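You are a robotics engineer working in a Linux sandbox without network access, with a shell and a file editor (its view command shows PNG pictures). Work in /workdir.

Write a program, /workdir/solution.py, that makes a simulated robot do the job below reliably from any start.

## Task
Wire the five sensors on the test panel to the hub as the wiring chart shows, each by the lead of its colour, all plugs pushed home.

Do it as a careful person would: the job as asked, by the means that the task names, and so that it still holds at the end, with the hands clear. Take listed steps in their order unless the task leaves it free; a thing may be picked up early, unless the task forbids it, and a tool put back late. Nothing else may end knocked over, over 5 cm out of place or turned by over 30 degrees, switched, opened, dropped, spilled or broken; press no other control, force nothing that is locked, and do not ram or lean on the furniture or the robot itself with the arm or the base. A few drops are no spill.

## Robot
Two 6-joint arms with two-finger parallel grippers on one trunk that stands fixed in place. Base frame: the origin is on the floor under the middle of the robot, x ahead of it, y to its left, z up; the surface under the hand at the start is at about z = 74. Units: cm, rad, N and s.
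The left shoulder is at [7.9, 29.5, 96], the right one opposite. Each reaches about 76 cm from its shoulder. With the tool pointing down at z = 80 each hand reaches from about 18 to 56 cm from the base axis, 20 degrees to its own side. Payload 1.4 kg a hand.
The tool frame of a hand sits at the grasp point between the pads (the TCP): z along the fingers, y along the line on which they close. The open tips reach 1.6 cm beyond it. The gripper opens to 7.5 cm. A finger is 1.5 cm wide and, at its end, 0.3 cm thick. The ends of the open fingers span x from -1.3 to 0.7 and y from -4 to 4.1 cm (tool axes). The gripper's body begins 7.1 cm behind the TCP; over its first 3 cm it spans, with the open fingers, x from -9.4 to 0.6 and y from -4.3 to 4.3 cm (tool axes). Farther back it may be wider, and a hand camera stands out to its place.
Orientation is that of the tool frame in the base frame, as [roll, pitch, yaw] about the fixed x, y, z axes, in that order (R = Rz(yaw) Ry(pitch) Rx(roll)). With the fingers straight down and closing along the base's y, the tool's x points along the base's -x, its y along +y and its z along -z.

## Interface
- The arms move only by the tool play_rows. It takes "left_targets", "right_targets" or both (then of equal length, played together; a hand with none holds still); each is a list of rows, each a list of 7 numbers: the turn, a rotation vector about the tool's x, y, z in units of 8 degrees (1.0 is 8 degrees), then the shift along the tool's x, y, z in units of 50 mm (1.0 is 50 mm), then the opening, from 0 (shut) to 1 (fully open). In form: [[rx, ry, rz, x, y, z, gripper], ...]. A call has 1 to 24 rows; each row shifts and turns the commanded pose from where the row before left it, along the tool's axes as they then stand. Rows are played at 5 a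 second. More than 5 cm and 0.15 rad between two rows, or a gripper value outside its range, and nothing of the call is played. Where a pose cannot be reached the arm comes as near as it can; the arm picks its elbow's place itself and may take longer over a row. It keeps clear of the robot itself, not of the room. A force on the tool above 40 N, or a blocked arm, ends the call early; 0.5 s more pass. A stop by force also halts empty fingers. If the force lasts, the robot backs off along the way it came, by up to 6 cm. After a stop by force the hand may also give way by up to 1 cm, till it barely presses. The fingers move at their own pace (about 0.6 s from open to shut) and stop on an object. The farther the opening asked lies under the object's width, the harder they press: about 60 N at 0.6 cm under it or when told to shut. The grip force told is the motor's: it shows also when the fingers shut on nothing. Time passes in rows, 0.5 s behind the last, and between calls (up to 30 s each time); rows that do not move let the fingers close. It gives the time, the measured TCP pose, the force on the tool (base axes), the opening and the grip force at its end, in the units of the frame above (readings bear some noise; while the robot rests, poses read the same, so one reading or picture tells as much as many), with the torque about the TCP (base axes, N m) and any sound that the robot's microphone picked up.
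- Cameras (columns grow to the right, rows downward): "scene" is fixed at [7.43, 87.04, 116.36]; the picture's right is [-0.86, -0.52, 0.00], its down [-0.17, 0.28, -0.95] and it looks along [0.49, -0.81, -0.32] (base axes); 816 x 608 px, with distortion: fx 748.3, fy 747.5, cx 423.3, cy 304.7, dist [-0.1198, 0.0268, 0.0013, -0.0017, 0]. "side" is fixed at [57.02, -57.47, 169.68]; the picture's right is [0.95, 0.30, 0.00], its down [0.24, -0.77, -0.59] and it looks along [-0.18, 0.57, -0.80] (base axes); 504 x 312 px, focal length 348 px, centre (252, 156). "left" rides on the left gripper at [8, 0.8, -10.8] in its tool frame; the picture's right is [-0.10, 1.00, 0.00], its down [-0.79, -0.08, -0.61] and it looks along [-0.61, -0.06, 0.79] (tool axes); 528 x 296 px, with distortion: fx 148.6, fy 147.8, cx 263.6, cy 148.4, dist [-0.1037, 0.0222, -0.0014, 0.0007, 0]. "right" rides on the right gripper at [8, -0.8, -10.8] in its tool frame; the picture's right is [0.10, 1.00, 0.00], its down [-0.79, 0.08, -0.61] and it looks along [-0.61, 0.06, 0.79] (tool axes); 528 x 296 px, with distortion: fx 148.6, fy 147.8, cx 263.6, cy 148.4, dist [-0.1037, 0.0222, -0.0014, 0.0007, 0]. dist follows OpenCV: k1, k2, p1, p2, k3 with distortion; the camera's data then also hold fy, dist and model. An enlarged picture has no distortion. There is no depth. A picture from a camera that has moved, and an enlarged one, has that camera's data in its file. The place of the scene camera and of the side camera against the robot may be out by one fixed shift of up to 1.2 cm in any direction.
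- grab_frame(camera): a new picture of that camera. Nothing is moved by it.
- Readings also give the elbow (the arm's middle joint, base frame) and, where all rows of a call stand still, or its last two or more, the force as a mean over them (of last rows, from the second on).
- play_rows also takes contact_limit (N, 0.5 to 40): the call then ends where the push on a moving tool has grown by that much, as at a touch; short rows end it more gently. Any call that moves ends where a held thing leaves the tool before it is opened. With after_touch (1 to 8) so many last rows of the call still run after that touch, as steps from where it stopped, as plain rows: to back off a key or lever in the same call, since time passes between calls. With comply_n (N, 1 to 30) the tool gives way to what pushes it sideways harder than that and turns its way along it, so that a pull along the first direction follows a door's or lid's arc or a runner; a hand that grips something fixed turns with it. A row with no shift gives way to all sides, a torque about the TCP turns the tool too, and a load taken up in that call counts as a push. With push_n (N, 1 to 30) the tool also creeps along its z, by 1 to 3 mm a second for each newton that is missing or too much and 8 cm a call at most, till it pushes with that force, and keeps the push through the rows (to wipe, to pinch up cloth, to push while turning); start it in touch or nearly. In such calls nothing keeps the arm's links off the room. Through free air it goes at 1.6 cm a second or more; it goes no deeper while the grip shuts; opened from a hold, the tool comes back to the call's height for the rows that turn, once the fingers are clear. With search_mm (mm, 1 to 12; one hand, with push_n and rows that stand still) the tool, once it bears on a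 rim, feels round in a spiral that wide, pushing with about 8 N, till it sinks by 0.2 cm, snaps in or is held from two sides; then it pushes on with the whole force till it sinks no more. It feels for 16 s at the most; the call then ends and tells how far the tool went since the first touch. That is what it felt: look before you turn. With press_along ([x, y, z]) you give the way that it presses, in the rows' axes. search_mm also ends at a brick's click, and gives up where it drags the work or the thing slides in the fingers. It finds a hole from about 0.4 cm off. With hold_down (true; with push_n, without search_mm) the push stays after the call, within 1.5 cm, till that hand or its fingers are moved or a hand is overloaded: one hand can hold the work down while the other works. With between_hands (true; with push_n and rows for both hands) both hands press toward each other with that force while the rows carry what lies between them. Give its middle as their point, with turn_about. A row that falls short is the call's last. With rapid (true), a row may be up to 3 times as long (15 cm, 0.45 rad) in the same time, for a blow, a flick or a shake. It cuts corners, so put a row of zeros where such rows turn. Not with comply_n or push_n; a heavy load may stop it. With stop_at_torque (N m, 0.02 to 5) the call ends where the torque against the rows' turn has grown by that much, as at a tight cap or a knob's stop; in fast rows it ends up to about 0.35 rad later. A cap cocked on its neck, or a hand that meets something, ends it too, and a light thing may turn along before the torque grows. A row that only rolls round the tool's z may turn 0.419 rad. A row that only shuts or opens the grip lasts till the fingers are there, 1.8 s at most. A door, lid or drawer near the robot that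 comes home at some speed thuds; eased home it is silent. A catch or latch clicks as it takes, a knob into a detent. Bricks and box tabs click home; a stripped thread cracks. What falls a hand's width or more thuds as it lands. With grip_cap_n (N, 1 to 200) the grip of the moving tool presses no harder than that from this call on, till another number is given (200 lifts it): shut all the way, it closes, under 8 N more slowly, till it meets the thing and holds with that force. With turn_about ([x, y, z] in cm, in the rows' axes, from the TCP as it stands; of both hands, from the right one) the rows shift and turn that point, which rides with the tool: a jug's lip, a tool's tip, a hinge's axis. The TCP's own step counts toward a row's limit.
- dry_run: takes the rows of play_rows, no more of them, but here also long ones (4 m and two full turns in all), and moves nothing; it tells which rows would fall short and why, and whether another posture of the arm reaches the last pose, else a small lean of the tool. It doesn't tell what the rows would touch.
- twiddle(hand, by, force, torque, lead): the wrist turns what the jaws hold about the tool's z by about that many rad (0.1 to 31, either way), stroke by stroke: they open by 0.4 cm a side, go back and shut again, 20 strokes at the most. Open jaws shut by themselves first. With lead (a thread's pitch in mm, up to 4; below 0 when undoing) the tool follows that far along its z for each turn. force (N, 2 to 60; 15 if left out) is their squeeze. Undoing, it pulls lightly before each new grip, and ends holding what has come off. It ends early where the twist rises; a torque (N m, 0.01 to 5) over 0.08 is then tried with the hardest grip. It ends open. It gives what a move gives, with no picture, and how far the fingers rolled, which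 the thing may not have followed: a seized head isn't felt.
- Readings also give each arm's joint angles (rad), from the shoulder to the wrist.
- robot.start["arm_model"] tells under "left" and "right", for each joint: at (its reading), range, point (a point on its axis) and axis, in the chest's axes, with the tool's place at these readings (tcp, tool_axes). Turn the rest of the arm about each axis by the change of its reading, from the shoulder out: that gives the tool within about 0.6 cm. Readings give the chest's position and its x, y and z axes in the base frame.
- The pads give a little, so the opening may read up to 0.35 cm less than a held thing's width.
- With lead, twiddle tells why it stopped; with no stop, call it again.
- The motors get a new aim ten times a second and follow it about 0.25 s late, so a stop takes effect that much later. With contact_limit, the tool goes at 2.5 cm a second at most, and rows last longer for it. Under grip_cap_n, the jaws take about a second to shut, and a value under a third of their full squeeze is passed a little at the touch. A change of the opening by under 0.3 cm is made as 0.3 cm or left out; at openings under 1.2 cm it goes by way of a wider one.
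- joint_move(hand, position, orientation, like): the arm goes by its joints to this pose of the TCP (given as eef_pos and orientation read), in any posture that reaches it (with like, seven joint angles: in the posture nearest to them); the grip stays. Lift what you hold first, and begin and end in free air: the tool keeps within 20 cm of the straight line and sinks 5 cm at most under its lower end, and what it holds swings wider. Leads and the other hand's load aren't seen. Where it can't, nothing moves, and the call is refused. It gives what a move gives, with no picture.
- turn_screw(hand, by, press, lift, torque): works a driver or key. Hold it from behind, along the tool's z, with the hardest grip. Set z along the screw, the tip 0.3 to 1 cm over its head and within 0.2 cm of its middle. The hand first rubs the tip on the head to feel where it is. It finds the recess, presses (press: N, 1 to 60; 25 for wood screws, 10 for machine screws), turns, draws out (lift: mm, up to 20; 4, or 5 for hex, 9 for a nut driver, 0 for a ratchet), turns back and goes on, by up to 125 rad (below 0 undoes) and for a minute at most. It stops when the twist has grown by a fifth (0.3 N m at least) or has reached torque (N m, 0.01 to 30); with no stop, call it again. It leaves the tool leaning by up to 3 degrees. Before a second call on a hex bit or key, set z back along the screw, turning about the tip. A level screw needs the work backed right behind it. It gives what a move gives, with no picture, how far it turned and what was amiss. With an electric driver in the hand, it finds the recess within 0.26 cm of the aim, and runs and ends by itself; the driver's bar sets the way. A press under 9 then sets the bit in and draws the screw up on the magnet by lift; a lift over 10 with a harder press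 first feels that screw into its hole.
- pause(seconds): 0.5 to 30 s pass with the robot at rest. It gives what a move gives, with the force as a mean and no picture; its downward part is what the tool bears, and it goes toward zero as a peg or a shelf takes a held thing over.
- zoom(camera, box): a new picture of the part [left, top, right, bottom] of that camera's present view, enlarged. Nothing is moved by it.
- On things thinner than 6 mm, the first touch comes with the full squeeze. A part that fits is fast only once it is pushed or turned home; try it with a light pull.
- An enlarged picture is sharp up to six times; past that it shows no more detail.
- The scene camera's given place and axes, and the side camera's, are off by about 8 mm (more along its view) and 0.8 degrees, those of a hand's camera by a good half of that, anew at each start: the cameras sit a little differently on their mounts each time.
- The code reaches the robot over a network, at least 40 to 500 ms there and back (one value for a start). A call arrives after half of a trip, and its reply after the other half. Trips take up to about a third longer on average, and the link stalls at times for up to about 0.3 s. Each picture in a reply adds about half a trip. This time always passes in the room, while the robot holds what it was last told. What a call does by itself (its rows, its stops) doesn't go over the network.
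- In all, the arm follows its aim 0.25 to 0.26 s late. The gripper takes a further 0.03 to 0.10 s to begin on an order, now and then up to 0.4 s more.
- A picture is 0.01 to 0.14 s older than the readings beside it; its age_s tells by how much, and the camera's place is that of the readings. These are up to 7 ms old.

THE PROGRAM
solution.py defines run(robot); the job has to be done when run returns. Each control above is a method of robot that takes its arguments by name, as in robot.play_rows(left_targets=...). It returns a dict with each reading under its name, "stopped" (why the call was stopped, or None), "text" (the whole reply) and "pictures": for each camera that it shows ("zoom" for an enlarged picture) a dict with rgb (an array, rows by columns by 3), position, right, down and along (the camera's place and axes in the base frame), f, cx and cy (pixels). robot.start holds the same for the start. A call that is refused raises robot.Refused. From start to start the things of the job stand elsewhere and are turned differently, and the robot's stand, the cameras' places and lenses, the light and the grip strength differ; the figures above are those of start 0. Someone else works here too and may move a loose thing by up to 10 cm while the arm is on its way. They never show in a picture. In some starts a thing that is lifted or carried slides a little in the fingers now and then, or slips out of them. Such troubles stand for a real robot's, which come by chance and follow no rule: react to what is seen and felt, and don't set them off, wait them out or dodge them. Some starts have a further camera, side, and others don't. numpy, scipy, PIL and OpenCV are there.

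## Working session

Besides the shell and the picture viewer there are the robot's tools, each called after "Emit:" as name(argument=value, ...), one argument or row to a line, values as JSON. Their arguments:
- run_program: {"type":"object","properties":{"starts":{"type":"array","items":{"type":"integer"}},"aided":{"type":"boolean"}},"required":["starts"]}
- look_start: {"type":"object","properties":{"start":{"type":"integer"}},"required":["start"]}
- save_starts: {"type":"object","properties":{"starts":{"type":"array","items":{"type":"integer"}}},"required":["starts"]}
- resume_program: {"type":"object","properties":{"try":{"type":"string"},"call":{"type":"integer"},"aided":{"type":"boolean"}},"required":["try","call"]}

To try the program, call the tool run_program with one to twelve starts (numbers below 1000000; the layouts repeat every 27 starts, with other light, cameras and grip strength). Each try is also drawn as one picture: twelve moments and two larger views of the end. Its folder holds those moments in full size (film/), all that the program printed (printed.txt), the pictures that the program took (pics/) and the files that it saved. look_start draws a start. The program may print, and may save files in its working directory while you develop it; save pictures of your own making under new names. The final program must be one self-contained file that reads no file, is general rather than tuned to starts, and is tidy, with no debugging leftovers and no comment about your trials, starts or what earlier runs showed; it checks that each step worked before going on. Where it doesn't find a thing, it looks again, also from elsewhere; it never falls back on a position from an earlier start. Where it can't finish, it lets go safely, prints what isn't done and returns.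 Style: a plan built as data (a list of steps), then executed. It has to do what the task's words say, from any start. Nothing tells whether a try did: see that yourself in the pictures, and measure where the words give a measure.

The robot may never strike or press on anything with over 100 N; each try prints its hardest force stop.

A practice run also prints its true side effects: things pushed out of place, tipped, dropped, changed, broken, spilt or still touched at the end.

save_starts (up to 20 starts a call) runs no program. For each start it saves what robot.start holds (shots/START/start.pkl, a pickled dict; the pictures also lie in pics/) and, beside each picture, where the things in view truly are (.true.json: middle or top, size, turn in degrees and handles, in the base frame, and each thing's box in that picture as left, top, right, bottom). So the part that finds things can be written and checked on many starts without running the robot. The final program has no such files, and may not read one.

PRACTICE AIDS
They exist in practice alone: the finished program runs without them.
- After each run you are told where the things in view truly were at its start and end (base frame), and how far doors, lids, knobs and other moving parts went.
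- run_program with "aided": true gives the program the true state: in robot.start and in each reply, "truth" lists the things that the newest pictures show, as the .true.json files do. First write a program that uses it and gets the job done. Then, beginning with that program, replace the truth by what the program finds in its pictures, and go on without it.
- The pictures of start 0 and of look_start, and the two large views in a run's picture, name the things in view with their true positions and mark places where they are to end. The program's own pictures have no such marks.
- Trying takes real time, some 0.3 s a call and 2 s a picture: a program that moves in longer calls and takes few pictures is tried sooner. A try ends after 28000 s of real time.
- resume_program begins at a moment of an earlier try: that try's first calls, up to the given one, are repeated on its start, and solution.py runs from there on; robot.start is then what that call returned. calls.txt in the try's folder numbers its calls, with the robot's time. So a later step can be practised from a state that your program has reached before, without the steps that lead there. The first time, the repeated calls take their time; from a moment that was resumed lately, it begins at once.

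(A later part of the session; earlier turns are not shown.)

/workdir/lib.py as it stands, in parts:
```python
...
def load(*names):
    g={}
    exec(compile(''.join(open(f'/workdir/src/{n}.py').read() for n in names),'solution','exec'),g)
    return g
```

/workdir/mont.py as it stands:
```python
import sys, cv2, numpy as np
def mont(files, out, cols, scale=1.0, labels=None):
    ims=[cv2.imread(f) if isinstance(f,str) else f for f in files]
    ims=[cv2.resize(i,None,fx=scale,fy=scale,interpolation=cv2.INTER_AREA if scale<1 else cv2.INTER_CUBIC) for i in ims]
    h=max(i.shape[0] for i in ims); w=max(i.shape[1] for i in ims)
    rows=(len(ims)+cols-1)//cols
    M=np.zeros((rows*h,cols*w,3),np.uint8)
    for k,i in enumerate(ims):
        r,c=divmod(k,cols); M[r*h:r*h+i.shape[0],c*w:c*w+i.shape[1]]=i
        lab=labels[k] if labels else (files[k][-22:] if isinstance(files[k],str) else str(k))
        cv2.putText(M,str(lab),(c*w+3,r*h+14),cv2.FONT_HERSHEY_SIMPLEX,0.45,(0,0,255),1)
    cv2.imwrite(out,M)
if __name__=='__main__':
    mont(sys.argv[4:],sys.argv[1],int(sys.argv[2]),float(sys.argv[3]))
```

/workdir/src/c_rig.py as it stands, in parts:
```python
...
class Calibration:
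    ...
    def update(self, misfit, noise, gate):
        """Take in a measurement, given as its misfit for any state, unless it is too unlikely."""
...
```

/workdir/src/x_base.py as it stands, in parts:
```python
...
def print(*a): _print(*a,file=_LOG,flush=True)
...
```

```bash
cd /workdir; cat src/b_panel.py src/x_dev2.py src/x_hook.py; cat brief.py show.py t_plan.py ed.py
```

```text
# The panel's frame: origin in the middle hub port, x into the face, y to the left, z up.
SOCKETS = {"A": 18.0, "B": 13.0, "1": 7.6, "2": 3.8, "3": 0.0, "4": -3.8, "5": -7.6,
           "C": -13.0, "D": -18.0, "P": -23.0}
SOCKET_HEIGHT = 4.0
PANEL_BOX = ([-0.2, -26.5, -4.5], [10.0, 21.5, 6.5])
LABEL = (2.0, 2.1, 2.41)
BORE = 0.445


def face_outline():
    """Points and outward normals on the edges of the labels and the bores."""
    points, normals, is_bore = [], [], []
    width, height, lift = LABEL
    for y in SOCKETS.values():
        for t in np.linspace(-0.38, 0.38, 5):
            for s in (-1, 1):
                points += [[0, y + s * width / 2, lift + t * height], [0, y + t * width, lift + s * height / 2]]
                normals += [[0, s, 0], [0, 0, s]]
                is_bore += [False, False]
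        for a in np.linspace(0, 2 * np.pi, 12, endpoint=False):
            points.append([0, y + BORE * np.cos(a), BORE * np.sin(a)])
            normals.append([0, np.cos(a), np.sin(a)])
            is_bore.append(True)
    return np.array(points), np.array(normals, float), np.array(is_bore)


FACE_POINTS, FACE_NORMALS, FACE_BORE = face_outline()


def face_pattern(y, z):
    """Weights for yellow, blue and white at these places of the face."""
    label = np.zeros(y.shape, bool)
    socket, sensor = label.copy(), label.copy()
    for name, at in SOCKETS.items():
        label |= (abs(y - at) < LABEL[0] / 2) & (abs(z - LABEL[2]) < LABEL[1] / 2)
        socket |= np.hypot(y - at, z) < 0.95
        if name in "ABCD":
            sensor |= (abs(y - at) < 1.5) & (abs(z - 1.75) < 3.5)
    hub = (abs(y) < 9.65) & (abs(z - 1.7) < 3.45)
    near = (y > -26) & (y < 22) & (abs(z - 1.7) < 5.5)
    plain = ~(label | socket)
    yellow = np.where(hub, np.where(plain, 1.0, -2.0), -1.0 * near)
    blue = np.where(sensor, np.where(plain, 1.5, -1.5), np.where(hub, -1.5, -0.3 * near))
    white = np.where(label, 1.5, -0.5 * (hub | sensor))
    return np.dstack([yellow, blue, white]).astype(np.float32)


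def face_colours(picture):
    red, green, blue = cv2.split(picture.smooth)
    top = np.maximum(np.maximum(red, green), blue) + 0.1
    low = np.minimum(np.minimum(red, green), blue)
    return np.dstack([ramp((np.minimum(red, green) - blue) / top, 0.15, 0.35) * (red < 1.55 * green),
                      ramp((blue - red) / top, 0.22, 0.4) * ramp((blue - green) / top, 0.1, 0.22) * (green > red),
                      ramp(low, 0.6, 0.9) * ramp(low / top, 0.5, 0.65)]).astype(np.float32)


def match_face(picture, guess, wide):
    """The panel's pose in the camera's frame, roughly, by its pattern of colours."""
    cell = 0.3
    span_y, span_z = (48, 24) if wide else (34, 13)
    y, z = np.meshgrid(np.arange(-span_y, span_y, cell), np.arange(-span_z, span_z, cell))
    seen = sample(face_colours(picture), picture.pixels(carry(guess, np.dstack([0 * y, y, z]))))
    u, v = np.meshgrid(np.arange(-27, 27, cell), np.arange(-8, 9, cell))

    def place(u, v, roll, scale, slant):
        depth = scale * (1 - slant * u)
        return (np.cos(roll) * u + np.sin(roll) * v) / depth, (np.cos(roll) * v - np.sin(roll) * u) / depth

    def score(shape):
        fit = cv2.matchTemplate(seen, face_pattern(*place(u, v, *shape)), cv2.TM_CCORR) / shape[1]
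        _, top, _, at = cv2.minMaxLoc(fit)
        return top, shape, at

    rolls, scales = (np.arange(-9, 10, 3), np.arange(0.76, 1.3, 0.06)) if wide else ((-3, 0, 3), (0.95, 1, 1.05))
    best = max(score((rad(r), s, 0.0)) for r in rolls for s in scales)
    for step in (1, 0.5):
        for change in np.diag([rad(1.5), 0.03, 0.003])[::-1] * step:
            for sign in (-1, 1):
                while (other := score(tuple(best[1] + sign * change)))[0] > best[0]:
                    best = other
    _, shape, (column, row) = best
    u, v = (a.ravel() for a in np.meshgrid([-14, -5, 5, 14], [-1.0, 4.0]))
    model = np.c_[0 * u, np.transpose(place(u, v, *shape))]
    found = np.c_[0 * u, u + 27 - span_y + column * cell, v + 8 - span_z + row * cell]
    target = picture.pixels(carry(guess, found))
    pixel = np.linalg.norm(guess[:3, 3]) / picture.f

    def misfit(six):
        return np.r_[(picture.pixels(carry(guess @ twist(six), model)) - target).ravel() * pixel, six[:3] * 2]

    return guess @ twist(least_squares(misfit, np.zeros(6)).x)


def fit_face(picture, guess, reaches=(0.7, 0.5, 0.3, 0.2, 0.15)):
    """Refine the panel's pose on its edges: the pose, its covariance and how many edges agree."""
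    white, bright = picture.smooth.min(2), picture.smooth.max(2)
    kinds = np.c_[FACE_BORE, ~FACE_BORE & (FACE_NORMALS[:, 1] != 0), ~FACE_BORE & (FACE_NORMALS[:, 1] == 0)]
    for reach in reaches:
        steps = np.linspace(-reach, reach, 21)
        lines = picture.pixels(carry(guess, FACE_POINTS[:, None] + FACE_NORMALS[:, None] * steps[:, None]))
        profile = np.where(FACE_BORE[:, None], sample(bright, lines), -sample(white, lines))
        at, slope = peaks(np.gradient(profile, axis=1) / (steps[1] - steps[0]))
        usable = (slope > 0.8) & picture.inside(lines).all(1)
        if usable.sum() < 25:
            return guess, np.eye(6), 0
        points, normals = FACE_POINTS[usable], FACE_NORMALS[usable]
        edge = picture.pixels(carry(guess, points + normals * (steps[0] + at[usable] * (steps[1] - steps[0]))[:, None]))
        along = picture.pixels(carry(guess, points + np.cross(normals, [0.01, 0, 0]))) - lines[usable, 10]
        across = unit(along[:, ::-1] * [1, -1])
        across *= np.sign(((lines[usable, -1] - lines[usable, 0]) * across).sum(1))[:, None]

        def misfit(x):
            """x holds the change of pose, and how far blur has moved each kind of edge."""
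            gaps = ((picture.pixels(carry(guess @ twist(x), points)) - edge) * across).sum(1) + kinds[usable] @ x[6:]
            return np.r_[gaps, x[:8] * [10, 10, 10, 0.2, 0.2, 0.2, 2, 2], 10 * (x[8] - x[7])]

        pixel = np.median(np.linalg.norm(lines[usable, -1] - lines[usable, 0], axis=1)) / (2 * reach)
        fit = least_squares(misfit, np.zeros(9), loss="cauchy", f_scale=max(0.4, 0.25 * reach * pixel), x_scale="jac")
        guess = guess @ twist(fit.x)
    agree = abs(fit.fun) < 0.6
    spread = np.linalg.inv(fit.jac[agree].T @ fit.jac[agree] + 1e-3 * np.eye(9))[:6, :6]
    return guess, 0.5 ** 2 * spread, int(agree[:-9].sum())


import pickle, time
np.set_printoptions(precision=2, suppress=True, linewidth=170)
_LOG = open('out.txt', 'w')
_T0 = time.time()
def log(*a):
    print(*a, file=_LOG, flush=True)
class Spy:
    def __init__(s, robot):
        s.r = robot; s.start = robot.start; s.Refused = robot.Refused; s.n = 0; s.truth = robot.start.get('truth'); s.t = 0
    def __getattr__(s, name):
        def f(**k):
            r = getattr(s.r, name)(**k); s.n += 1
            if r.get('truth'): s.truth = r['truth']
            if 'time_s' in r:
                s.t = r['time_s']
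                h = 'left' if 'left_targets' in k or k.get('hand') == 'left' else 'right'
                opts = {a: (np.round(b, 2).tolist()) for a, b in k.items() if not a.endswith('targets') and a != 'hand'}
                known = ('time_s', 'left_', 'right_', 'chest', 'left joints', 'right joints')
                extra = [l for l in r['text'].split('\n') if not l.startswith(known)]
                log(f"  [{s.n} t={s.t} {name} {h[0]} n={len(k.get(h + '_targets', []))} {opts or ''}] {r[h + '_eef_pos']} F={r.get(h + '_mean force', r[h + '_contact_force'])} gap={r[h + '_opening']} {r['stopped'] or ''} {extra or ''}")
            return r
        return f
def snap(rig, name, P, half=10, cams=('scene',)):
    for cam in cams:
        c = rig.robot.start['pictures'][cam]
        d = np.array(P) - c['position']; z = d @ c['along']
        u = c['cx'] + c['f'] * (d @ c['right']) / z; v = c['cy'] + c['f'] * (d @ c['down']) / z
        w = half * c['f'] / z; H, W = c['rgb'].shape[:2]
        r = rig.robot.zoom(camera=cam, box=[int(b) for b in (max(0, u - w), max(0, v - w * H / W), min(W, u + w), min(H, v + w * H / W))])
        cv2.imwrite(f'{name}_{cam}.png', r['pictures']['zoom']['rgb'][..., ::-1])
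def keep(picture, name, **more):
    d = {k: v for k, v in picture.__dict__.items() if k not in ('smooth', 'tints')}; d['rgb'] = d['rgb'].astype(np.uint8); d.update(more)
    pickle.dump(d, open(name + '.pkl', 'wb')); cv2.imwrite(name + '.png', d['rgb'][..., ::-1])
def true_plugs(rig, colour):
    return [t for t in rig.robot.truth if t['name'] == colour + ' plug']

# ---- development hooks
import sys, traceback
N=[0]; TAG=['']; FAILS=[0]; MAXFAIL=4; MAXREAL=2200
class Abort(Exception): pass
def _hook(name, after=None, quiet=False):
    inner=globals()[name]
    def outer(*a, **k):
        old=TAG[0]; TAG[0]=name
        try: r=inner(*a, **k)
        finally: TAG[0]=old
        if after: after(r,*a)
        return r
    outer.__name__=name; globals()[name]=outer
def _step(name):
    inner=globals()[name]
    def outer(bench,*a):
        log('==',name,*a,'call',bench.rig.robot.n,'real',round(time.time()-_T0))
        if FAILS[0]>=MAXFAIL or time.time()-_T0>MAXREAL: raise Abort()
        try: r=inner(bench,*a)
        except Failed as e:
            log('!! FAILED',e); FAILS[0]+=1
            if a and a[0] in COLOURS: snap(bench.rig,f'f{N[0]:03d}',bench.at(-8,bench.place_of(pose(position=bench.hints[a[0]]))[1],3),25)
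            raise
        if bench.rig.robot.truth and a[0] in COLOURS: log('   truth',rel(bench,a[0]))
        return r
    outer.__name__=name; globals()[name]=outer
def rel(bench,colour):
    return [(carry(inverse(bench.rig.panel),t['centre']).round(1).tolist(),t['yaw']) for t in true_plugs(bench.rig,colour)]
_shoot=Rig.shoot
def shoot(self,side,box):
    p=_shoot(self,side,box); N[0]+=1; who=sys._getframe(2).f_code.co_name; p.n=N[0]
    keep(p,f'p{N[0]:03d}_{who}',truth=self.robot.truth,table=self.table,panel=self.panel,hand=self.hand(side),gap=self.gap(side),cam=self.arms[side].camera)
    return p
Rig.shoot=shoot
_sight=Rig.sight_panel
def sight(self,p,wide=False):
    ok=_sight(self,p,wide)
    if not ok: log('   NO SIGHT',p.n)
    return ok
Rig.sight_panel=sight
def _rel(b,P): return (b.place_of(P).round(1).tolist(),round(np.degrees(yaw_of(P))))
_sightings=Bench.sightings
def sightings(self,p,c):
    r=_sightings(self,p,c)
    if r: log('   saw',p.n,c,[_rel(self,s.plug) for s in r])
    return r
Bench.sightings=sightings
_depth=Bench.depth_in
def depth_in(self,p,s,c):
    r=_depth(self,p,s,c); log('   depth',p.n,s,c,r and round(r,2)); return r
Bench.depth_in=depth_in
_hook('place_plug',lambda r,a,b,c,P: log('   placed',b.n,c,(inverse(P)@r[0])[:3,3],'pitch %.0f clear %.2f'%(np.degrees(np.arcsin(r[0][2,0])),r[1])))
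_hook('fit_held',lambda r,p,*a: log('   held',p[-1].n,r[0][3:],'%.2f'%r[1]))
_hook('take',lambda r,b,side,s,g: log('   took',side,[k for k,x in enumerate(GRASPS) if x is g],'open %.1f'%opening_for(s,g),(inverse(b.load.grasp@inverse(g)))[:3,3],'pitch %.0f'%np.degrees(rotvec(b.load.grasp@inverse(g))[1])))
_hook('line_up',lambda r,b,s,bias: log('   lined',r,bias,carry(inverse(b.seat(s))@b.rig.hand(b.load.side)@inverse(b.load.grasp),[TIP,0,0])-[TIP,0,0]))
def _hang(r,b,plugs):
    if b.place_of(plugs[-1])[2]>25 and b.rig.robot.truth:
        snap(b.rig,f'h{N[0]:03d}',plugs[-1][:3,3]-[0,0,18],32); log('   hang',_rel(b,plugs[-1]),rel(b,b.load.colour))
_hook('haul',_hang)
_hook('put_down',lambda r,b,s: log('   put',_rel(b,s)))
_hook('wiring_plan',lambda r,b: log('PLAN',b.wiring,[(s[0].__name__,*s[1:]) for s in r]))
for _n in ('calibrate','read_chart','find_leads','move_lead','plug_in','inspect'): _step(_n)
_run=run
def run(robot):
    spy=Spy(robot)
    try: _run(spy)
    except Abort: print('aborted')
    except Exception: log(traceback.format_exc()); raise
    log('END calls',spy.n,'real',round(time.time()-_T0))
import sys,re
t=open(f'runs/{sys.argv[1]}/out.txt').read()
a=t.find(sys.argv[2]) if len(sys.argv)>2 else t.find('PLAN'); b=t.find(sys.argv[3],a+5) if len(sys.argv)>3 else len(t)
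out=''
for l in t[a:b].split('\n'):
    if l.startswith('  [') : 
        if 'snap' in l: out+=' SNAP'
        continue
    l=re.sub(r'\s+',' ',l).replace(', ',',').replace(',0.8]',']').replace('plug_in ','').replace("'","").strip()
    if l.startswith('held'): w=l.replace('[',' ').replace(']',' ').split(); out+=f' h{w[4]}/{w[5]}'; continue
    if l.startswith('PLAN'): l=l[l.index('}')+1:]
    out+=('\n' if l.startswith(('==','!!')) else ' | ')+re.sub(r' call \d+ real \d+','',l)
print(out)
import sys,glob
from mont import mont
run,scale,cols=sys.argv[1],float(sys.argv[2]),int(sys.argv[3]); fs=[]
for a in sys.argv[4:]:
    if '/' in a: run2,a=a.split('/'); d=glob.glob(f'runs/*{run2}')[-1]
    else: d=f'runs/{run}'
    fs+=sorted(glob.glob(f'{d}/p{int(a):03d}_*.png') if a.isdigit() else glob.glob(f'{d}/{a}*.png'))[:1]
import cv2
ims=[cv2.imread(f) for f in fs]; ims=[cv2.resize(i,(528,int(i.shape[0]*528/i.shape[1])))[:296] for i in ims]
mont(ims,'tmp/a.png',cols,scale,[f[9:-4] for f in fs])
from lib import load
g=load('a_geom','b_panel','c_rig','d_plug','e_chart','f_bench','g_hands','h_steps'); globals().update(g)
import pickle,json,glob,time
class R: pass
def bench_for(k):
    r=R(); r.start=pickle.load(open(f'shots/{k}/start.pkl','rb')); b=Bench(r)
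    T={}
    for f in glob.glob(f'shots/{k}/pics/*.true.json'):
        for t in json.load(open(f))['things']: T[t['name'],tuple(t['centre'])]=t
    return b,list(T.values())
def edit(f,*pairs):
    s=open('/workdir/src/'+f).read()
    for a,b in zip(pairs[::2],pairs[1::2]):
        assert s.count(a)==1,(f,a,s.count(a))
        s=s.replace(a,b)
    open('/workdir/src/'+f,'w').write(s)
```

```bash
cd /workdir; python3 brief.py 016_start0; echo; python3 brief.py 016_start7
```

```text
 |  [(move_lead,yellow,36.0),(plug_in,black,P),(plug_in,black,4),(plug_in,purple,3),(plug_in,purple,D),(move_lead,orange,6.0),(plug_in,orange,5),(plug_in,orange,B),(plug_in,green,1),(plug_in,green,C),(plug_in,yellow,A),(plug_in,yellow,2)]
== move_lead yellow 36.0 0 | saw 33 yellow [([-9.3,-2.1],-32),([-12.3,-6.8],-33)] | placed 36 yellow [ 0.38 -0.28 0. ] pitch 0 clear 0.66 | took left [0] open 3.0 [-0.02 0. -0.42] pitch -0 | hang ([-8.0,39.0,37.0],0) [([-14.7,43.1,2.2],71.0),([-8.2,39.4,33.5],-90.0)] | put ([-11.0,36.0],0) | saw 37 yellow [([-15.5,43.3],28),([-11.3,35.5],14)] | truth [([-15.0,43.8,-3.2],-62.0),([-10.6,35.8,-3.1],-76.0)]
== black P 0 | saw 40 black [([-10.7,-19.0],-16),([-9.0,-13.9],-12)] | placed 43 black [-0.06 -0.04 0. ] pitch 0 clear 0.51 | took right [] open 3.0 [-0.15 0. -0.08] pitch -0 h-0.18/0.29 h-0.38/0.28 h0.03/0.37 | lined True 0.0 [-1.78 0.02 0.02] SNAP | truth [([-7.2,-13.7,-3.2],-60.0),([-1.6,-22.6,0.1],-90.0)]
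== black 4 0 | saw 47 black [([-7.9,-14.5],31)] | placed 49 black [ 0. -0.24 0. ] pitch 0 clear 0.55 | took right [] open 3.0 [ 0.04 0. -0.14] pitch -0 h-0.23/0.31 h-0.25/0.29 h0.12/0.25 h0.18/0.30 | lined True 0.0 [-1.84 0.07 0.05] SNAP | truth [([-1.6,-3.4,0.1],-90.0),([-1.5,-22.6,0.1],-90.0)]
== purple 3 0 | saw 54 purple [([-10.9,8.4],-35),([-10.7,13.3],13)] | placed 57 purple [0.19 0.04 0. ] pitch 0 clear 0.66 | took left [] open 3.0 [ 0.05 0. -0.16] pitch 0 h0.2/0.72 h0.18/0.72 h0.18/0.74 h0.23/0.75 | lined True 0.0 [-1.81 -0.01 -0.08] SNAP | truth [([-10.5,9.1,-3.2],174.0),([-1.6,0.4,0.1],90.0)]
== purple D 0 | saw 62 purple [([-10.3,7.8],84)] | placed 64 purple [0.38 0.08 0. ] pitch 0 clear 0.69 | took right [] open 3.0 [-0.09 0. -0.28] pitch -0 h0.12/0.71 h0.13/0.70 | NO SIGHT 67 h0.2/0.71 h0.25/0.72 | lined True 0.0 [-1.71 0.01 0.04] SNAP | truth [([-1.6,-17.5,0.1],91.0),([-1.6,0.5,0.1],91.0)]
== move_lead orange 6.0 0 | saw 69 orange [([-3.1,-33.5],-2),([-3.3,-39.0],-3)] | placed 72 orange [-0.06 -0.16 0. ] pitch 0 clear 0.70 | took right [0] open 3.0 [ 0.17 0. -0.07] pitch 0 | hang ([-5.0,9.0,41.0],35) [([-4.6,5.3,4.6],116.0),([-4.9,10.1,37.3],-56.0)] | put ([-8.0,6.0],35) | saw 73 orange [([-7.5,6.4],38),([-7.5,3.4],-8)] | truth [([-6.8,3.6,-3.1],-98.0),([-7.1,7.3,-3.1],-52.0)]
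== orange 5 0 | saw 76 orange [([-7.5,6.3],38),([-7.5,3.3],-8)] | placed 79 orange [ 0.13 -0.12 0. ] pitch 0 clear 0.67 | took left [] open 2.7 [-0.14 0. -0.14] pitch -1 h0.23/0.67 h0.15/0.61 h0.08/0.40 | lined True 0.0 [-1.83 0.02 0.01] SNAP | truth [([-1.6,-7.1,0.2],-90.0),([-11.4,0.9,-2.7],12.0)]
== orange B 0 | saw 83 orange [([-10.9,-0.4],100)] | placed 85 orange [0.81 0.28 0. ] pitch 0 clear 0.59 | took right [0] open 3.0 [-0.1 0. -0.25] pitch 0 | put ([-11.0,5.0],0) | saw 86 orange [([-8.4,0.3],76)] | placed 88 orange [0.06 0.38 0.8 ] pitch -18 clear 0.60 | took right [0] open 3.0 [-0.34 0. -0.45] pitch -19 | put ([-8.0,5.0],0) | saw 89 orange [([-7.8,1.6],54)] | placed 91 orange [0.5 0.28 0. ] pitch 0 clear 0.55 | took left [] open 3.0 [ 0. 0. -0.08] pitch -0 h0.68/0.51
!! FAILED the orange plug has shifted in the fingers | put ([-8.0,10.0],0)
== orange B 1 | saw 93 orange [([-7.9,2.0],58)] | placed 95 orange [0.49 0.38 0. ] pitch 0 clear 0.53 | took left [] open 3.0 [ 0.04 0. -0.13] pitch -0 h0.68/0.49 h0.68/0.48 h0.68/0.47 h0.7/0.50 | lined True 0.0 [-1.69 0.02 0. ] h0.65/0.50
!! FAILED the orange plug has shifted in the fingers | put ([-8.0,10.0],0)
== orange B 2 | saw 101 orange [([-7.3,2.4],55)] | placed 103 orange [0.44 0.32 0. ] pitch 0 clear 0.53 | took left [] open 3.0 [ 0.07 0. -0.1 ] pitch -0 h0.73/0.53
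!! FAILED the orange plug has shifted in the fingers | put ([-8.0,10.0],0)
== orange B 3 | saw 105 orange [([-7.2,2.0],55)] | placed 107 orange [0.5 0.36 0. ] pitch 0 clear 0.51 | took left [] open 3.0 [ 0.01 0. -0.19] pitch -0 h0.68/0.52
!! FAILED the orange plug has shifted in the fingers | put ([-8.0,10.0],0)
== orange B 4 | END calls 335 real 837 | 

 |  [(move_lead,yellow,36.0),(plug_in,black,P),(plug_in,black,4),(plug_in,purple,3),(plug_in,purple,D),(move_lead,orange,6.0),(plug_in,orange,5),(plug_in,orange,B),(plug_in,green,1),(plug_in,green,C),(plug_in,yellow,A),(plug_in,yellow,2)]
== move_lead yellow 36.0 0 | saw 30 yellow [([-4.0,-7.7],-3),([-3.7,-2.0],-3)] | placed 33 yellow [ 0.25 -0.04 0. ] pitch 0 clear 0.63 | took right [0] open 3.0 [-0.02 0. -0.18] pitch -0 | put ([-8.0,-7.7],-1) | saw 34 yellow [([-4.9,-2.3],-6),([-8.0,-7.8],-5)] | placed 37 yellow [0.37 0.2 0. ] pitch 0 clear 0.65 | took right [0] open 3.0 [ 0.07 0. -0.15] pitch -0 | put ([-8.0,-7.8],-1) | saw 38 yellow [([-5.2,-2.5],-5),([-7.9,-7.9],-4)] | placed 41 yellow [0.31 0.24 0. ] pitch 0 clear 0.66 | took right [0] open 3.0 [-0.07 0. -0.13] pitch -0 | put ([-8.0,-7.9],-1) | saw 42 yellow [([-5.4,-2.6],-3),([-8.2,-8.0],-2)] | placed 45 yellow [0.38 0.28 0. ] pitch 0 clear 0.66 | took right [0] open 3.0 [ 0.1 0. -0.15] pitch -0 | put ([-8.0,-8.0],-1)
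!! FAILED the yellow lead cannot be moved
== move_lead yellow 36.0 1 | saw 46 yellow [([-8.2,-8.3],-6),([-5.5,-2.6],-3)] | placed 49 yellow [0.25 0.24 0. ] pitch 0 clear 0.65 | took right [0] open 3.0 [-0.04 0. -0.15] pitch -0 | put ([-8.0,-8.3],-1) | saw 50 yellow [([-5.6,-2.8],-2),([-8.4,-8.6],-2)] | placed 53 yellow [0.31 0.24 0. ] pitch 0 clear 0.66 | took right [0] open 3.0 [ 0.09 0. -0.12] pitch 0 | put ([-8.0,-8.6],-1) | saw 54 yellow [([-8.1,-8.7],-1),([-5.6,-2.8],-1)] | placed 57 yellow [0.31 0.24 0. ] pitch 0 clear 0.66 | took right [0] open 3.0 [ 0.07 0. -0.11] pitch -0 | put ([-8.0,-8.7],-1) | saw 58 yellow [([-8.1,-8.9],-2),([-5.7,-2.8],0)] | placed 61 yellow [0.31 0.2 0. ] pitch 0 clear 0.67 | took right [0] open 3.0 [ 0.08 0. -0.12] pitch -0 | put ([-8.0,-8.9],-1)
!! FAILED the yellow lead cannot be moved
== move_lead yellow 36.0 2 | saw 62 yellow [([-5.7,-2.9],0),([-8.2,-9.0],-3)] | placed 65 yellow [0.5 0.12 0. ] pitch 0 clear 0.64 | took left [0] open 3.0 [ 0.08 0. -0.34] pitch -0 | hang ([-5.0,41.5,37.0],-1) [([-6.5,42.0,33.5],-89.0),([-15.9,38.1,1.2],100.0)] | put ([-8.0,38.5],-1) | saw 66 yellow [([-8.2,38.6],-11),([-7.1,34.4],-2)] | truth [([-8.9,39.1,-3.3],-99.0),([-7.7,35.2,-3.3],-91.0)]
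== black P 0 | saw 69 black [([-3.5,-16.7],7),([-2.7,-22.2],8)] | placed 72 black [ 0.06 -0.16 0. ] pitch 0 clear 0.48 | took right [2] open 3.0 [-0.01 0. -0.06] pitch -0 | put ([-8.0,-17.5],-1) | saw 73 black [([-8.0,-17.4],2),([-7.5,-14.2],-10)] | placed 76 black [0.25 0.08 0. ] pitch 0 clear 0.46 | took right [] open 3.0 [ 0.02 0. -0.04] pitch -0 h0.08/0.44 h0.08/0.42 h0.05/0.45 h0.03/0.51 h-0.03/0.50 | lined True 0.0 [-1.99 -0.12 -0.18] h0.05/0.48 h0.05/0.49 h0.03/0.52 | lined True 0.22 [-1.84 0.03 0.16] SNAP | truth [([-6.4,-13.4,-3.1],-66.0),([-1.7,-22.0,0.2],-89.0)]
== black 4 0 | saw 85 black [([-7.0,-14.7],24)] | placed 87 black [ 0.19 -0.12 0. ] pitch 0 clear 0.51 | took right [] open 3.0 [ 0.03 0. -0.14] pitch -0 h-0.2/0.25 h-0.28/0.19 h0.18/0.24 | lined True 0.0 [-1.96 0.09 0.03] SNAP | truth [([-2.0,-2.8,0.2],-89.0),([-1.7,-22.0,0.3],-90.0)]
== purple 3 0 | saw 91 purple [([-4.7,15.4],-3),([-4.9,9.9],-4)] | placed 94 purple [0.31 0.12 0. ] pitch 0 clear 0.68 | took right [] open 3.0 [ 0.05 0. -0.41] pitch -0 h0.28/0.76 h0.28/0.75 h0.23/0.77 h0.28/0.79 | lined True 0.0 [-1.86 -0.03 -0.02] SNAP | truth [([-6.0,15.0,-3.1],-54.0),([-2.1,1.0,0.2],-90.0)]
== purple D 0 | saw 99 purple [([-5.6,13.5],34)] | placed 101 purple [0.44 0.32 0. ] pitch 0 clear 0.67 | took right [] open 3.0 [ 0.03 0. -0.39] pitch 0 h0.25/0.75 h0.25/0.75 h0.28/0.77 h0.28/0.78 | lined True 0.0 [-1.74 0. 0.03] h0.2/0.76 h0.25/0.78 h0.28/0.79 h0.28/0.79 | lined True 0.22 [-1.8 0.11 0.21] h0.25/0.76 h0.25/0.76 h0.25/0.76 h0.28/0.76 h0.28/0.76 | lined True -0.2 [-1.79 -0.02 -0.18] SNAP | truth [([-1.8,-17.0,0.2],-89.0),([-2.1,1.0,0.2],-89.0)]
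== move_lead orange 6.0 0 | saw 115 orange [([-2.8,-34.4],-15),([-1.5,-29.0],-15)] | placed 118 orange [0.13 0.04 0. ] pitch 0 clear 0.68 | took right [0] open 3.0 [-0. 0. -0.12] pitch -0 | hang ([-5.0,9.0,41.0],-2) [([-14.2,12.0,5.1],80.0),([-5.8,9.7,37.8],-90.0)] | put ([-8.0,6.0],-2) | saw 119 orange [([-7.8,5.9],2),([-10.5,13.3],14)] | truth [([-10.6,14.4,-3.1],-74.0),([-7.7,6.8,-3.1],-86.0)]
== orange 5 0 | saw 122 orange [([-10.5,13.3],15),([-7.8,5.9],2)] | placed 125 orange [0.19 0.12 0. ] pitch 0 clear 0.68 | took right [] open 3.0 [ 0.05 0. -0.36] pitch 0 h0.28/0.75 h0.23/0.75 h0.28/0.75 h0.25/0.74 h0.28/0.75 | lined True 0.0 [-1.86 -0.05 -0.06] SNAP | truth [([-10.8,11.8,-3.1],-29.0),([-1.9,-6.6,0.2],-90.0)]
== orange B 0 | saw 131 orange [([-10.2,10.2],60)]
!! FAILED the left hand did not get where it was sent (None)
== orange B 1 | saw 133 orange [([-10.1,10.2],60)]
!! FAILED the left hand did not get where it was sent (None)
== orange B 2 | END calls 412 real 913 | 
```

```bash
cd /workdir; cat plotlay.py t_lay.py | head -80; ls tmp | head -50; nproc
```

```text
import json,glob,pickle,numpy as np,cv2
from mont import mont
COL=dict(yellow=(0,220,220),orange=(0,130,255),green=(0,180,0),purple=(200,0,150),black=(0,0,0))
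ims=[]
for s in range(27):
    th={}
    for f in glob.glob(f'shots/{s}/pics/*.true.json'):
        for t in json.load(open(f))['things']:
            th[(t['name'],tuple(t['centre']))]=t
    d=pickle.load(open(f'shots/{s}/start.pkl','rb'))
    im=np.full((260,400,3),255,np.uint8)
    P=lambda x,y:(int(200-y*4),int(330-x*4))
    for x in range(20,80,10): cv2.line(im,P(x,-50),P(x,50),(220,220,220))
    for y in range(-40,50,10): cv2.line(im,P(0,y),P(90,y),(220,220,220))
    for t in th.values():
        if t['name'].split()[0] not in COL: print('   ',t); continue
        c=COL[t['name'].split()[0]]
        if 'plug' in t['name']:
            a=np.radians(t['yaw']); 
            v=np.array([-np.sin(a),np.cos(a)])*2.25
            cv2.line(im,P(*(t['centre'][:2]-v)),P(*(t['centre'][:2]+v)),c,5)
        else:
            cv2.polylines(im,[np.array([P(*p[:2]) for p in t['corners']])],True,c,1)
    ims.append(im)
    print(s,list(d['pictures']),d['left_eef_pos'],d['right_eef_pos'],d['pictures']['scene']['position'],d['pictures']['scene']['rgb'].shape,d['pictures']['scene']['f'],d['pictures']['left']['rgb'].shape,d['pictures']['left']['f'],d['chest position'], [ (t['centre'][2],t['tilt']) for t in th.values() if 'plug' in t['name'] and t['tilt']!=90], np.median([t['centre'][2] for t in th.values() if 'plug' in t['name']]))
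mont(ims,'tmp/a.png',5,1.0)
import pickle,sys,json,glob
exec(''.join(open(f'src/{n}.py').read() for n in ['a_geom','b_panel','c_rig']))
np.set_printoptions(precision=1,suppress=True,linewidth=170)
def undist(p):
    p=dict(p)
    if 'dist' in p:
        K=np.array([[p['f'],0,p['cx']],[0,p['fy'],p['cy']],[0,0,1]]); K2=K.copy(); K2[1,1]=p['f']
        p['rgb']=cv2.undistort(p['rgb'],K,np.array(p['dist']),None,K2)
    return Picture(p)
TILT=rad(38)
def at(point,yaw,tilt=TILT):
    R=tool_axes(yaw,tilt); return pose(R,np.array(point)-R@FINGERTIP+[0,0,-0.62])
res={}
for s in range(27):
    st=pickle.load(open(f'shots/{s}/start.pkl','rb')); p=undist(st['pictures']['scene']); fc=face_colours(p.rgb)
    y,z=np.meshgrid(np.arange(-27,27,.5),np.arange(-4,8,.5)); W=face_pattern(y,z); pts=np.dstack([0*y,y,z])
    def sc(v): return (sample(fc,p.project(carry(pose(turn([0,0,v[2]]),[v[0],v[1],78]),pts)))*W).sum()
    best=max((sc((x,yy,a)),x,yy,a) for x in np.arange(44,60,1) for yy in np.arange(-16,16,1) for a in (-.1,0,.1))
    from scipy.optimize import minimize
    v=minimize(lambda v:-sc(v),best[1:],method='Nelder-Mead',options=dict(initial_simplex=np.array(best[1:])+np.r_[np.zeros((1,3)),np.diag([.5,.5,.04])])).x
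    P=pose(turn([0,0,v[2]]),[v[0],v[1],78]); arms={h:Arm(st,h) for h in SIDES}
    ok={h:''.join(n for n,y in SOCKETS.items() if arms[h].solve(at(carry(P,[-2.2,y,0]),v[2]))[1]>0.02) for h in SIDES}
    th={}
    for f in glob.glob(f'shots/{s}/pics/*.true.json'):
        for t in json.load(open(f))['things']:
            if 'plug' in t['name']: th.setdefault(t['name'][0],set()).add(tuple(t['centre']))
    print(s,v[:2],round(np.degrees(v[2])),ok,' '.join(f"{k}{carry(inverse(P),list(th[k]))[:,:2].mean(0).round().astype(int)}" for k in 'gpybo'))
    res[s]=v
pickle.dump(res,open('tmp/lay.pkl','wb'))
005_start0.png
005_start26.png
006_start1.png
006_start16.png
a.png
b.png
lay.pkl
pnp.pkl
2
```

```bash
cd /workdir; python3 show.py 016_start0 1.0 3 82 83 85 88 91 92 96 99 f092; ls runs/016_start0 | grep -v pkl | tail -40 | tr '\n' ' '
```

```text
p072_take.png p073_look_down.png p074_sightings.png p075_sightings.png p076_look_down.png p077_sightings.png p078_sightings.png p079_take.png p080_line_up.png p081_line_up.png p082_line_up.png p083_look_down.png p084_sightings.png p085_take.png p086_look_down.png p087_sightings.png p088_take.png p089_look_down.png p090_sightings.png p091_take.png p092_line_up.png p093_look_down.png p094_sightings.png p095_take.png p096_line_up.png p097_line_up.png p098_line_up.png p099_line_up.png p100_line_up.png p101_look_down.png p102_sightings.png p103_take.png p104_line_up.png p105_look_down.png p106_sightings.png p107_take.png p108_line_up.png pics printed.txt solution.py 
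```

View /workdir/tmp/a.png

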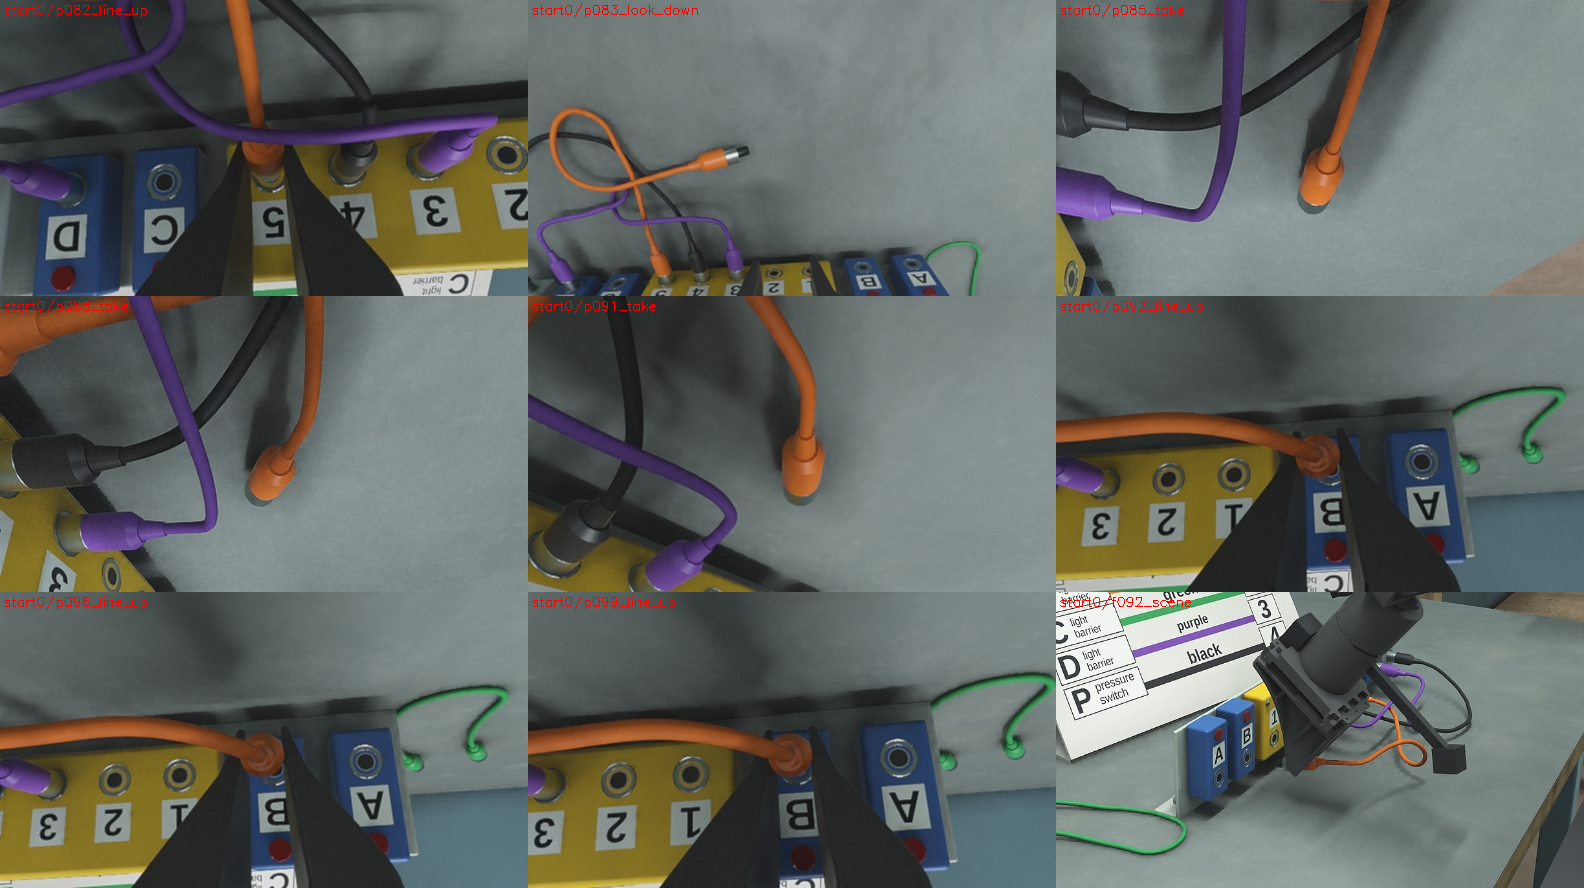

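```bash
cd /workdir; cat data.py lib.py t_pre.py; python3 - <<'E'
import pickle,glob
d=pickle.load(open('runs/016_start0/p091_take.pkl','rb')); print(d.keys()); print([t for t in d['truth'] if 'orange' in t['name']])
E
```

```text
import glob,pickle,numpy as np,cv2,re
def pics(g,pattern):
    for f in sorted(glob.glob(pattern)):
        d=pickle.load(open(f,'rb')); p=g['Picture'].__new__(g['Picture']); p.__dict__.update(d); p.rgb=p.rgb.astype(np.float32); p.file=f; p.smooth=cv2.GaussianBlur(g['balanced'](p.rgb),(0,0),0.7); p.tints={}; yield p
import sys
def load(*names):
    g={}
    exec(compile(''.join(open(f'/workdir/src/{n}.py').read() for n in names),'solution','exec'),g)
    return g
from lib import load
import sys,time,collections
g=load('a_geom','b_panel','c_rig','d_plug'); g['DEBUG']=[]; globals().update(g)
from data import *
from mont import mont
np.set_printoptions(precision=2,suppress=True,linewidth=150)
R=collections.defaultdict(list); ims=[]; lab=[]
for f in sorted(glob.glob('runs/01[34]_start*/p*_pre_*.pkl')):
    p=next(pics(g,f)); c=f.split('_')[-1][:-4]; n=int(re.search(r'/p(\d+)',f)[1])
    s=list(pics(g,f[:f.index('/p')]+'/p%03d_survey*.pkl'%(n-1)))
    if not s: continue
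    s=s[0]; t0=time.time()
    c0=p.plug[:3,3].copy(); c0[2]=s.table+.75
    sc,P=match_plug(s,c,c0,yaw_of(p.plug)+rad(np.arange(-12,13,4.)),0.8)
    P,cl0=fit_plug(s,c,P); Q,cl=place_plug(s,p,c,P); ms=match_plug(p,c,Q[:3,3],np.array([yaw_of(Q)]),0.1)[0]
    Q2,cl2=fit_plug(p,c,Q,rad(4))
    t=min([t for t in p.truth if t['name']==c+' plug'],key=lambda t:np.linalg.norm(t['centre']-Q[:3,3]))
    row=[sc,cl0,cl,ms,DEBUG[-1],t['centre'][2]-74.75,np.degrees(wrap(yaw_of(Q)-yaw_of(p.plug))),np.degrees(np.arcsin(Q2[2,0])),t['tilt']-90,time.time()-t0]
    R[c].append(row)
    if cl<0.45 or DEBUG[-1]>.45 or t['centre'][2]>74.95:
        u=p.project(Q[:3,3]).astype(int); im=cv2.copyMakeBorder(p.rgb[...,::-1].astype(np.uint8),80,80,80,80,0)[u[1]:u[1]+160,u[0]:u[0]+160].copy()
        for q in p.project(carry(Q,plug_edges(carry(inverse(Q),p.frame[:3,3]),False)[0])): cv2.circle(im,tuple((q-u+80).round().astype(int)),1,(0,0,255),-1)
        ims.append(im); lab.append('%.2f %.2f z%.1f/%.1f'%(cl,ms,row[4],row[5]))
print('match clear0 clear match2 lift truelift dyaw pitch truepitch time')
for c,r in R.items(): print(c,len(r)); print(np.percentile(r,[0,50,100],axis=0))
mont(ims[:24],'tmp/a.png',8,1,lab[:24])
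dict_keys(['rgb', 'f', 'centre', 'frame', 'side', 'angles', 'reading', 'n', 'truth', 'table', 'panel', 'hand', 'gap', 'cam'])
[{'name': 'orange lead', 'centre': [37.2, 0.7, 76.0], 'corners': [[39.6, 7.5, 75.8], [32.3, -0.9, 74.2], [33.9, -3.1, 75.2], [44.6, -0.1, 78.0]], 'top_z': 78.0}, {'name': 'orange plug', 'centre': [47.6, -0.1, 78.0], 'size': [1.5, 1.5, 4.5], 'yaw': -90.0, 'tilt': 90, 'foot_top_z': [77.2, 78.8]}, {'name': 'orange plug', 'centre': [41.5, 9.7, 75.1], 'size': [1.5, 1.5, 4.5], 'yaw': -40.0, 'tilt': 75, 'foot_top_z': [73.7, 76.4]}]
```

```bash
cd /workdir; cat > t_tilt.py <<'E'
from lib import load
g=load('a_geom','b_panel','c_rig','d_plug'); globals().update(g)
import pickle,glob,re
np.set_printoptions(precision=2,suppress=True,linewidth=150)
n=0
for f in sorted(glob.glob('runs/01[5-9]_start*/p*_take.pkl')):
    d=pickle.load(open(f,'rb')); fr=d['frame']
    if not d['truth']: continue
    ts=[t for t in d['truth'] if 'plug' in t['name']]
    h=d['hand'][:3,3]
    t=min(ts,key=lambda t:np.linalg.norm((t['centre']-h)[:2])); n+=1
    if t['tilt']<87 or t['centre'][2]>74.95: print(f,t['name'],t['centre'],t['tilt'])
print(n)
E
python3 t_tilt.py
```

```text
runs/015_start1/p117_take.pkl yellow plug [34.6, 9.7, 75.0] 79
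runs/015_start1/p120_take.pkl yellow plug [38.3, 8.9, 75.3] 64
runs/015_start1/p123_take.pkl yellow plug [38.3, 8.9, 75.3] 63
runs/015_start1/p126_take.pkl yellow plug [40.4, 9.6, 75.2] 66
runs/015_start1/p129_take.pkl yellow plug [41.4, 10.2, 75.2] 69
runs/015_start1/p147_take.pkl yellow plug [41.9, 13.4, 74.9] 81
runs/015_start1/p159_take.pkl yellow plug [41.8, 14.9, 74.9] 82
runs/015_start1/p173_take.pkl yellow plug [41.6, 15.1, 74.9] 81
runs/015_start1/p186_take.pkl yellow plug [41.7, 15.0, 74.9] 81
runs/015_start1/p200_take.pkl yellow plug [41.6, 15.2, 74.9] 80
runs/015_start1/p217_take.pkl yellow plug [41.5, 14.9, 74.9] 81
runs/015_start1/p231_take.pkl yellow plug [41.5, 15.1, 74.9] 81
runs/015_start1/p244_take.pkl yellow plug [41.5, 15.0, 74.9] 81
runs/015_start1/p260_take.pkl yellow plug [41.4, 15.1, 74.9] 81
runs/015_start1/p276_take.pkl yellow plug [41.4, 14.9, 74.9] 81
runs/015_start1/p291_take.pkl yellow plug [41.5, 15.0, 74.9] 81
runs/015_start1/p304_take.pkl yellow plug [41.5, 15.1, 74.9] 81
runs/015_start1/p317_take.pkl yellow plug [41.6, 14.8, 74.9] 81
runs/015_start1/p333_take.pkl yellow plug [41.5, 14.9, 74.9] 81
runs/015_start1/p349_take.pkl yellow plug [41.5, 15.2, 74.9] 81
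runs/015_start1/p365_take.pkl yellow plug [41.4, 15.0, 74.9] 80
runs/016_start0/p085_take.pkl orange plug [37.8, 7.9, 75.1] 74
runs/016_start0/p088_take.pkl orange plug [40.5, 8.5, 75.1] 69
runs/016_start0/p091_take.pkl orange plug [41.5, 9.7, 75.1] 75
runs/016_start0/p095_take.pkl orange plug [41.3, 10.2, 75.1] 72
runs/016_start0/p103_take.pkl orange plug [41.9, 10.4, 75.1] 70
runs/016_start0/p107_take.pkl orange plug [42.0, 10.2, 75.1] 70
runs/016_start16/p078_take.pkl orange plug [47.4, -6.2, 76.3] 92
runs/016_start22/p080_take.pkl green plug [42.8, 2.4, 74.9] 83
runs/016_start22/p083_take.pkl green plug [42.8, 2.3, 74.9] 83
runs/016_start22/p086_take.pkl green plug [42.8, 2.4, 74.9] 83
125
```

```bash
cd /workdir; cat t_lined.py; for r in runs/016_start{3,5,7,16,22}; do echo $r; python3 t_lined.py $r; done 2>&1 | cut -c1-170 | head -90
```

```text
import re,glob,pickle,sys,numpy as np
for d in sys.argv[1:]:
    t=open(d+'/out.txt').read(); print(d); out=[]
    for m in re.finditer(r'   held (\d+) .*\n   lined (\w+) (\S+) (\[.*\])\n((?:  \[.*\n)+)',t):
        col,sock=re.findall(r'== plug_in (\w+) (\w)',t[:m.start()])[-1]
        p=pickle.load(open(glob.glob(f'{d}/p{int(m[1]):03d}_*.pkl')[0],'rb'))
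        e=np.array(m[4].strip('[]').split(),float); ok='snap' in m[5]
        if p['truth']:
            T=min([x for x in p['truth'] if x['name']==col+' plug'],key=lambda x:np.linalg.norm(x['centre']-p['hand'][:3,3]))
            out.append(f"{col[:3]}{sock}{'+' if ok else '-'} est {e[2]:.2f} true {T['centre'][2]-78:.1f} y {(T['centre'][1]-dict(zip('AB12345CDP',(18,13,7.6,3.8,0,-3.8,-7.6,-13,-18,-23)))[sock])%5-2.5:.1f} tilt {T['tilt']} yaw {T['yaw']}")
        else: out.append(f"{col[:3]}{sock}{'+' if ok else '-'} {e[2]:.2f}")
    print('\n'.join(out[:18]))
runs/016_start3
runs/016_start3
blaP+ est 0.05 true -0.1 y 0.1 tilt 91 yaw -91.0
bla4- est 0.04 true 0.1 y 0.0 tilt 90 yaw -91.0
bla4+ est 0.20 true 0.2 y 0.1 tilt 90 yaw -91.0
pur3+ est -0.08 true 0.0 y 0.1 tilt 90 yaw -90.0
purD+ est 0.10 true 0.1 y -0.1 tilt 90 yaw -90.0
ora5+ est 0.07 true 0.1 y -0.1 tilt 90 yaw -91.0
oraB+ est -0.04 true 0.0 y 0.0 tilt 90 yaw -90.0
gre1+ est 0.08 true 0.1 y -0.1 tilt 91 yaw -90.0
greC+ est 0.03 true 0.1 y 0.0 tilt 90 yaw -90.0
yelA+ est 0.09 true 0.1 y 0.0 tilt 90 yaw -91.0
yel2+ est 0.01 true 0.1 y 0.0 tilt 91 yaw -90.0
runs/016_start5
runs/016_start5
blaP+ est 0.08 true 0.0 y 0.1 tilt 90 yaw -90.0
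bla4+ est -0.19 true -0.2 y 0.0 tilt 90 yaw -90.0
pur3+ est 0.04 true 0.2 y 0.0 tilt 90 yaw -90.0
purD+ est 0.07 true 0.2 y 0.1 tilt 91 yaw -90.0
ora5+ est -0.04 true 0.1 y 0.0 tilt 90 yaw -90.0
oraB+ est 0.07 true 0.0 y -0.1 tilt 90 yaw -90.0
gre1+ est 0.07 true 0.1 y -0.1 tilt 90 yaw -90.0
greC+ est 0.03 true 0.4 y 0.1 tilt 90 yaw -90.0
yelA- est 0.08 true 0.1 y -0.1 tilt 89 yaw -90.0
yelA+ est 0.21 true 0.2 y -0.1 tilt 89 yaw -90.0
yel2+ est -0.05 true 0.0 y -0.1 tilt 91 yaw -89.0
runs/016_start7
runs/016_start7
blaP- est -0.18 true -0.3 y -0.2 tilt 90 yaw -90.0
blaP+ est 0.16 true 0.1 y 0.0 tilt 90 yaw -90.0
bla4+ est 0.03 true 0.0 y 0.1 tilt 90 yaw -90.0
pur3+ est -0.02 true 0.3 y 0.0 tilt 90 yaw -90.0
purD- est 0.03 true 0.3 y 0.0 tilt 90 yaw -90.0
purD- est 0.21 true 0.4 y 0.1 tilt 90 yaw -90.0
purD+ est -0.18 true 0.1 y 0.0 tilt 90 yaw -90.0
ora5+ est -0.06 true 0.2 y -0.1 tilt 90 yaw -90.0
runs/016_start16
runs/016_start16
blaP+ est 0.01 true -0.1 y 0.0 tilt 90 yaw -90.0
bla4+ est 0.05 true 0.0 y 0.1 tilt 90 yaw -90.0
pur3+ est 0.09 true 0.4 y 0.1 tilt 90 yaw -90.0
purD+ est -0.01 true 0.2 y -0.1 tilt 91 yaw -90.0
ora5+ est 0.06 true 0.0 y 0.1 tilt 91 yaw -90.0
oraB+ est -0.11 true 0.0 y 0.0 tilt 90 yaw -90.0
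gre1+ est 0.04 true 0.0 y -0.1 tilt 90 yaw -90.0
greC+ est -0.05 true 0.2 y 0.1 tilt 90 yaw -90.0
yelA- est 0.13 true 0.4 y 0.0 tilt 91 yaw 89.0
yelA- est 0.12 true 0.3 y -0.1 tilt 91 yaw 90.0
yelA+ est -0.38 true -0.2 y 0.1 tilt 91 yaw 90.0
yel2+ est 0.09 true 0.4 y 0.1 tilt 92 yaw 88.0
runs/016_start22
runs/016_start22
blaP+ est 0.06 true 0.0 y 0.0 tilt 90 yaw -90.0
bla4+ est 0.07 true 0.1 y 0.0 tilt 90 yaw -89.0
gre1+ est 0.04 true 0.0 y -0.1 tilt 90 yaw -90.0
```

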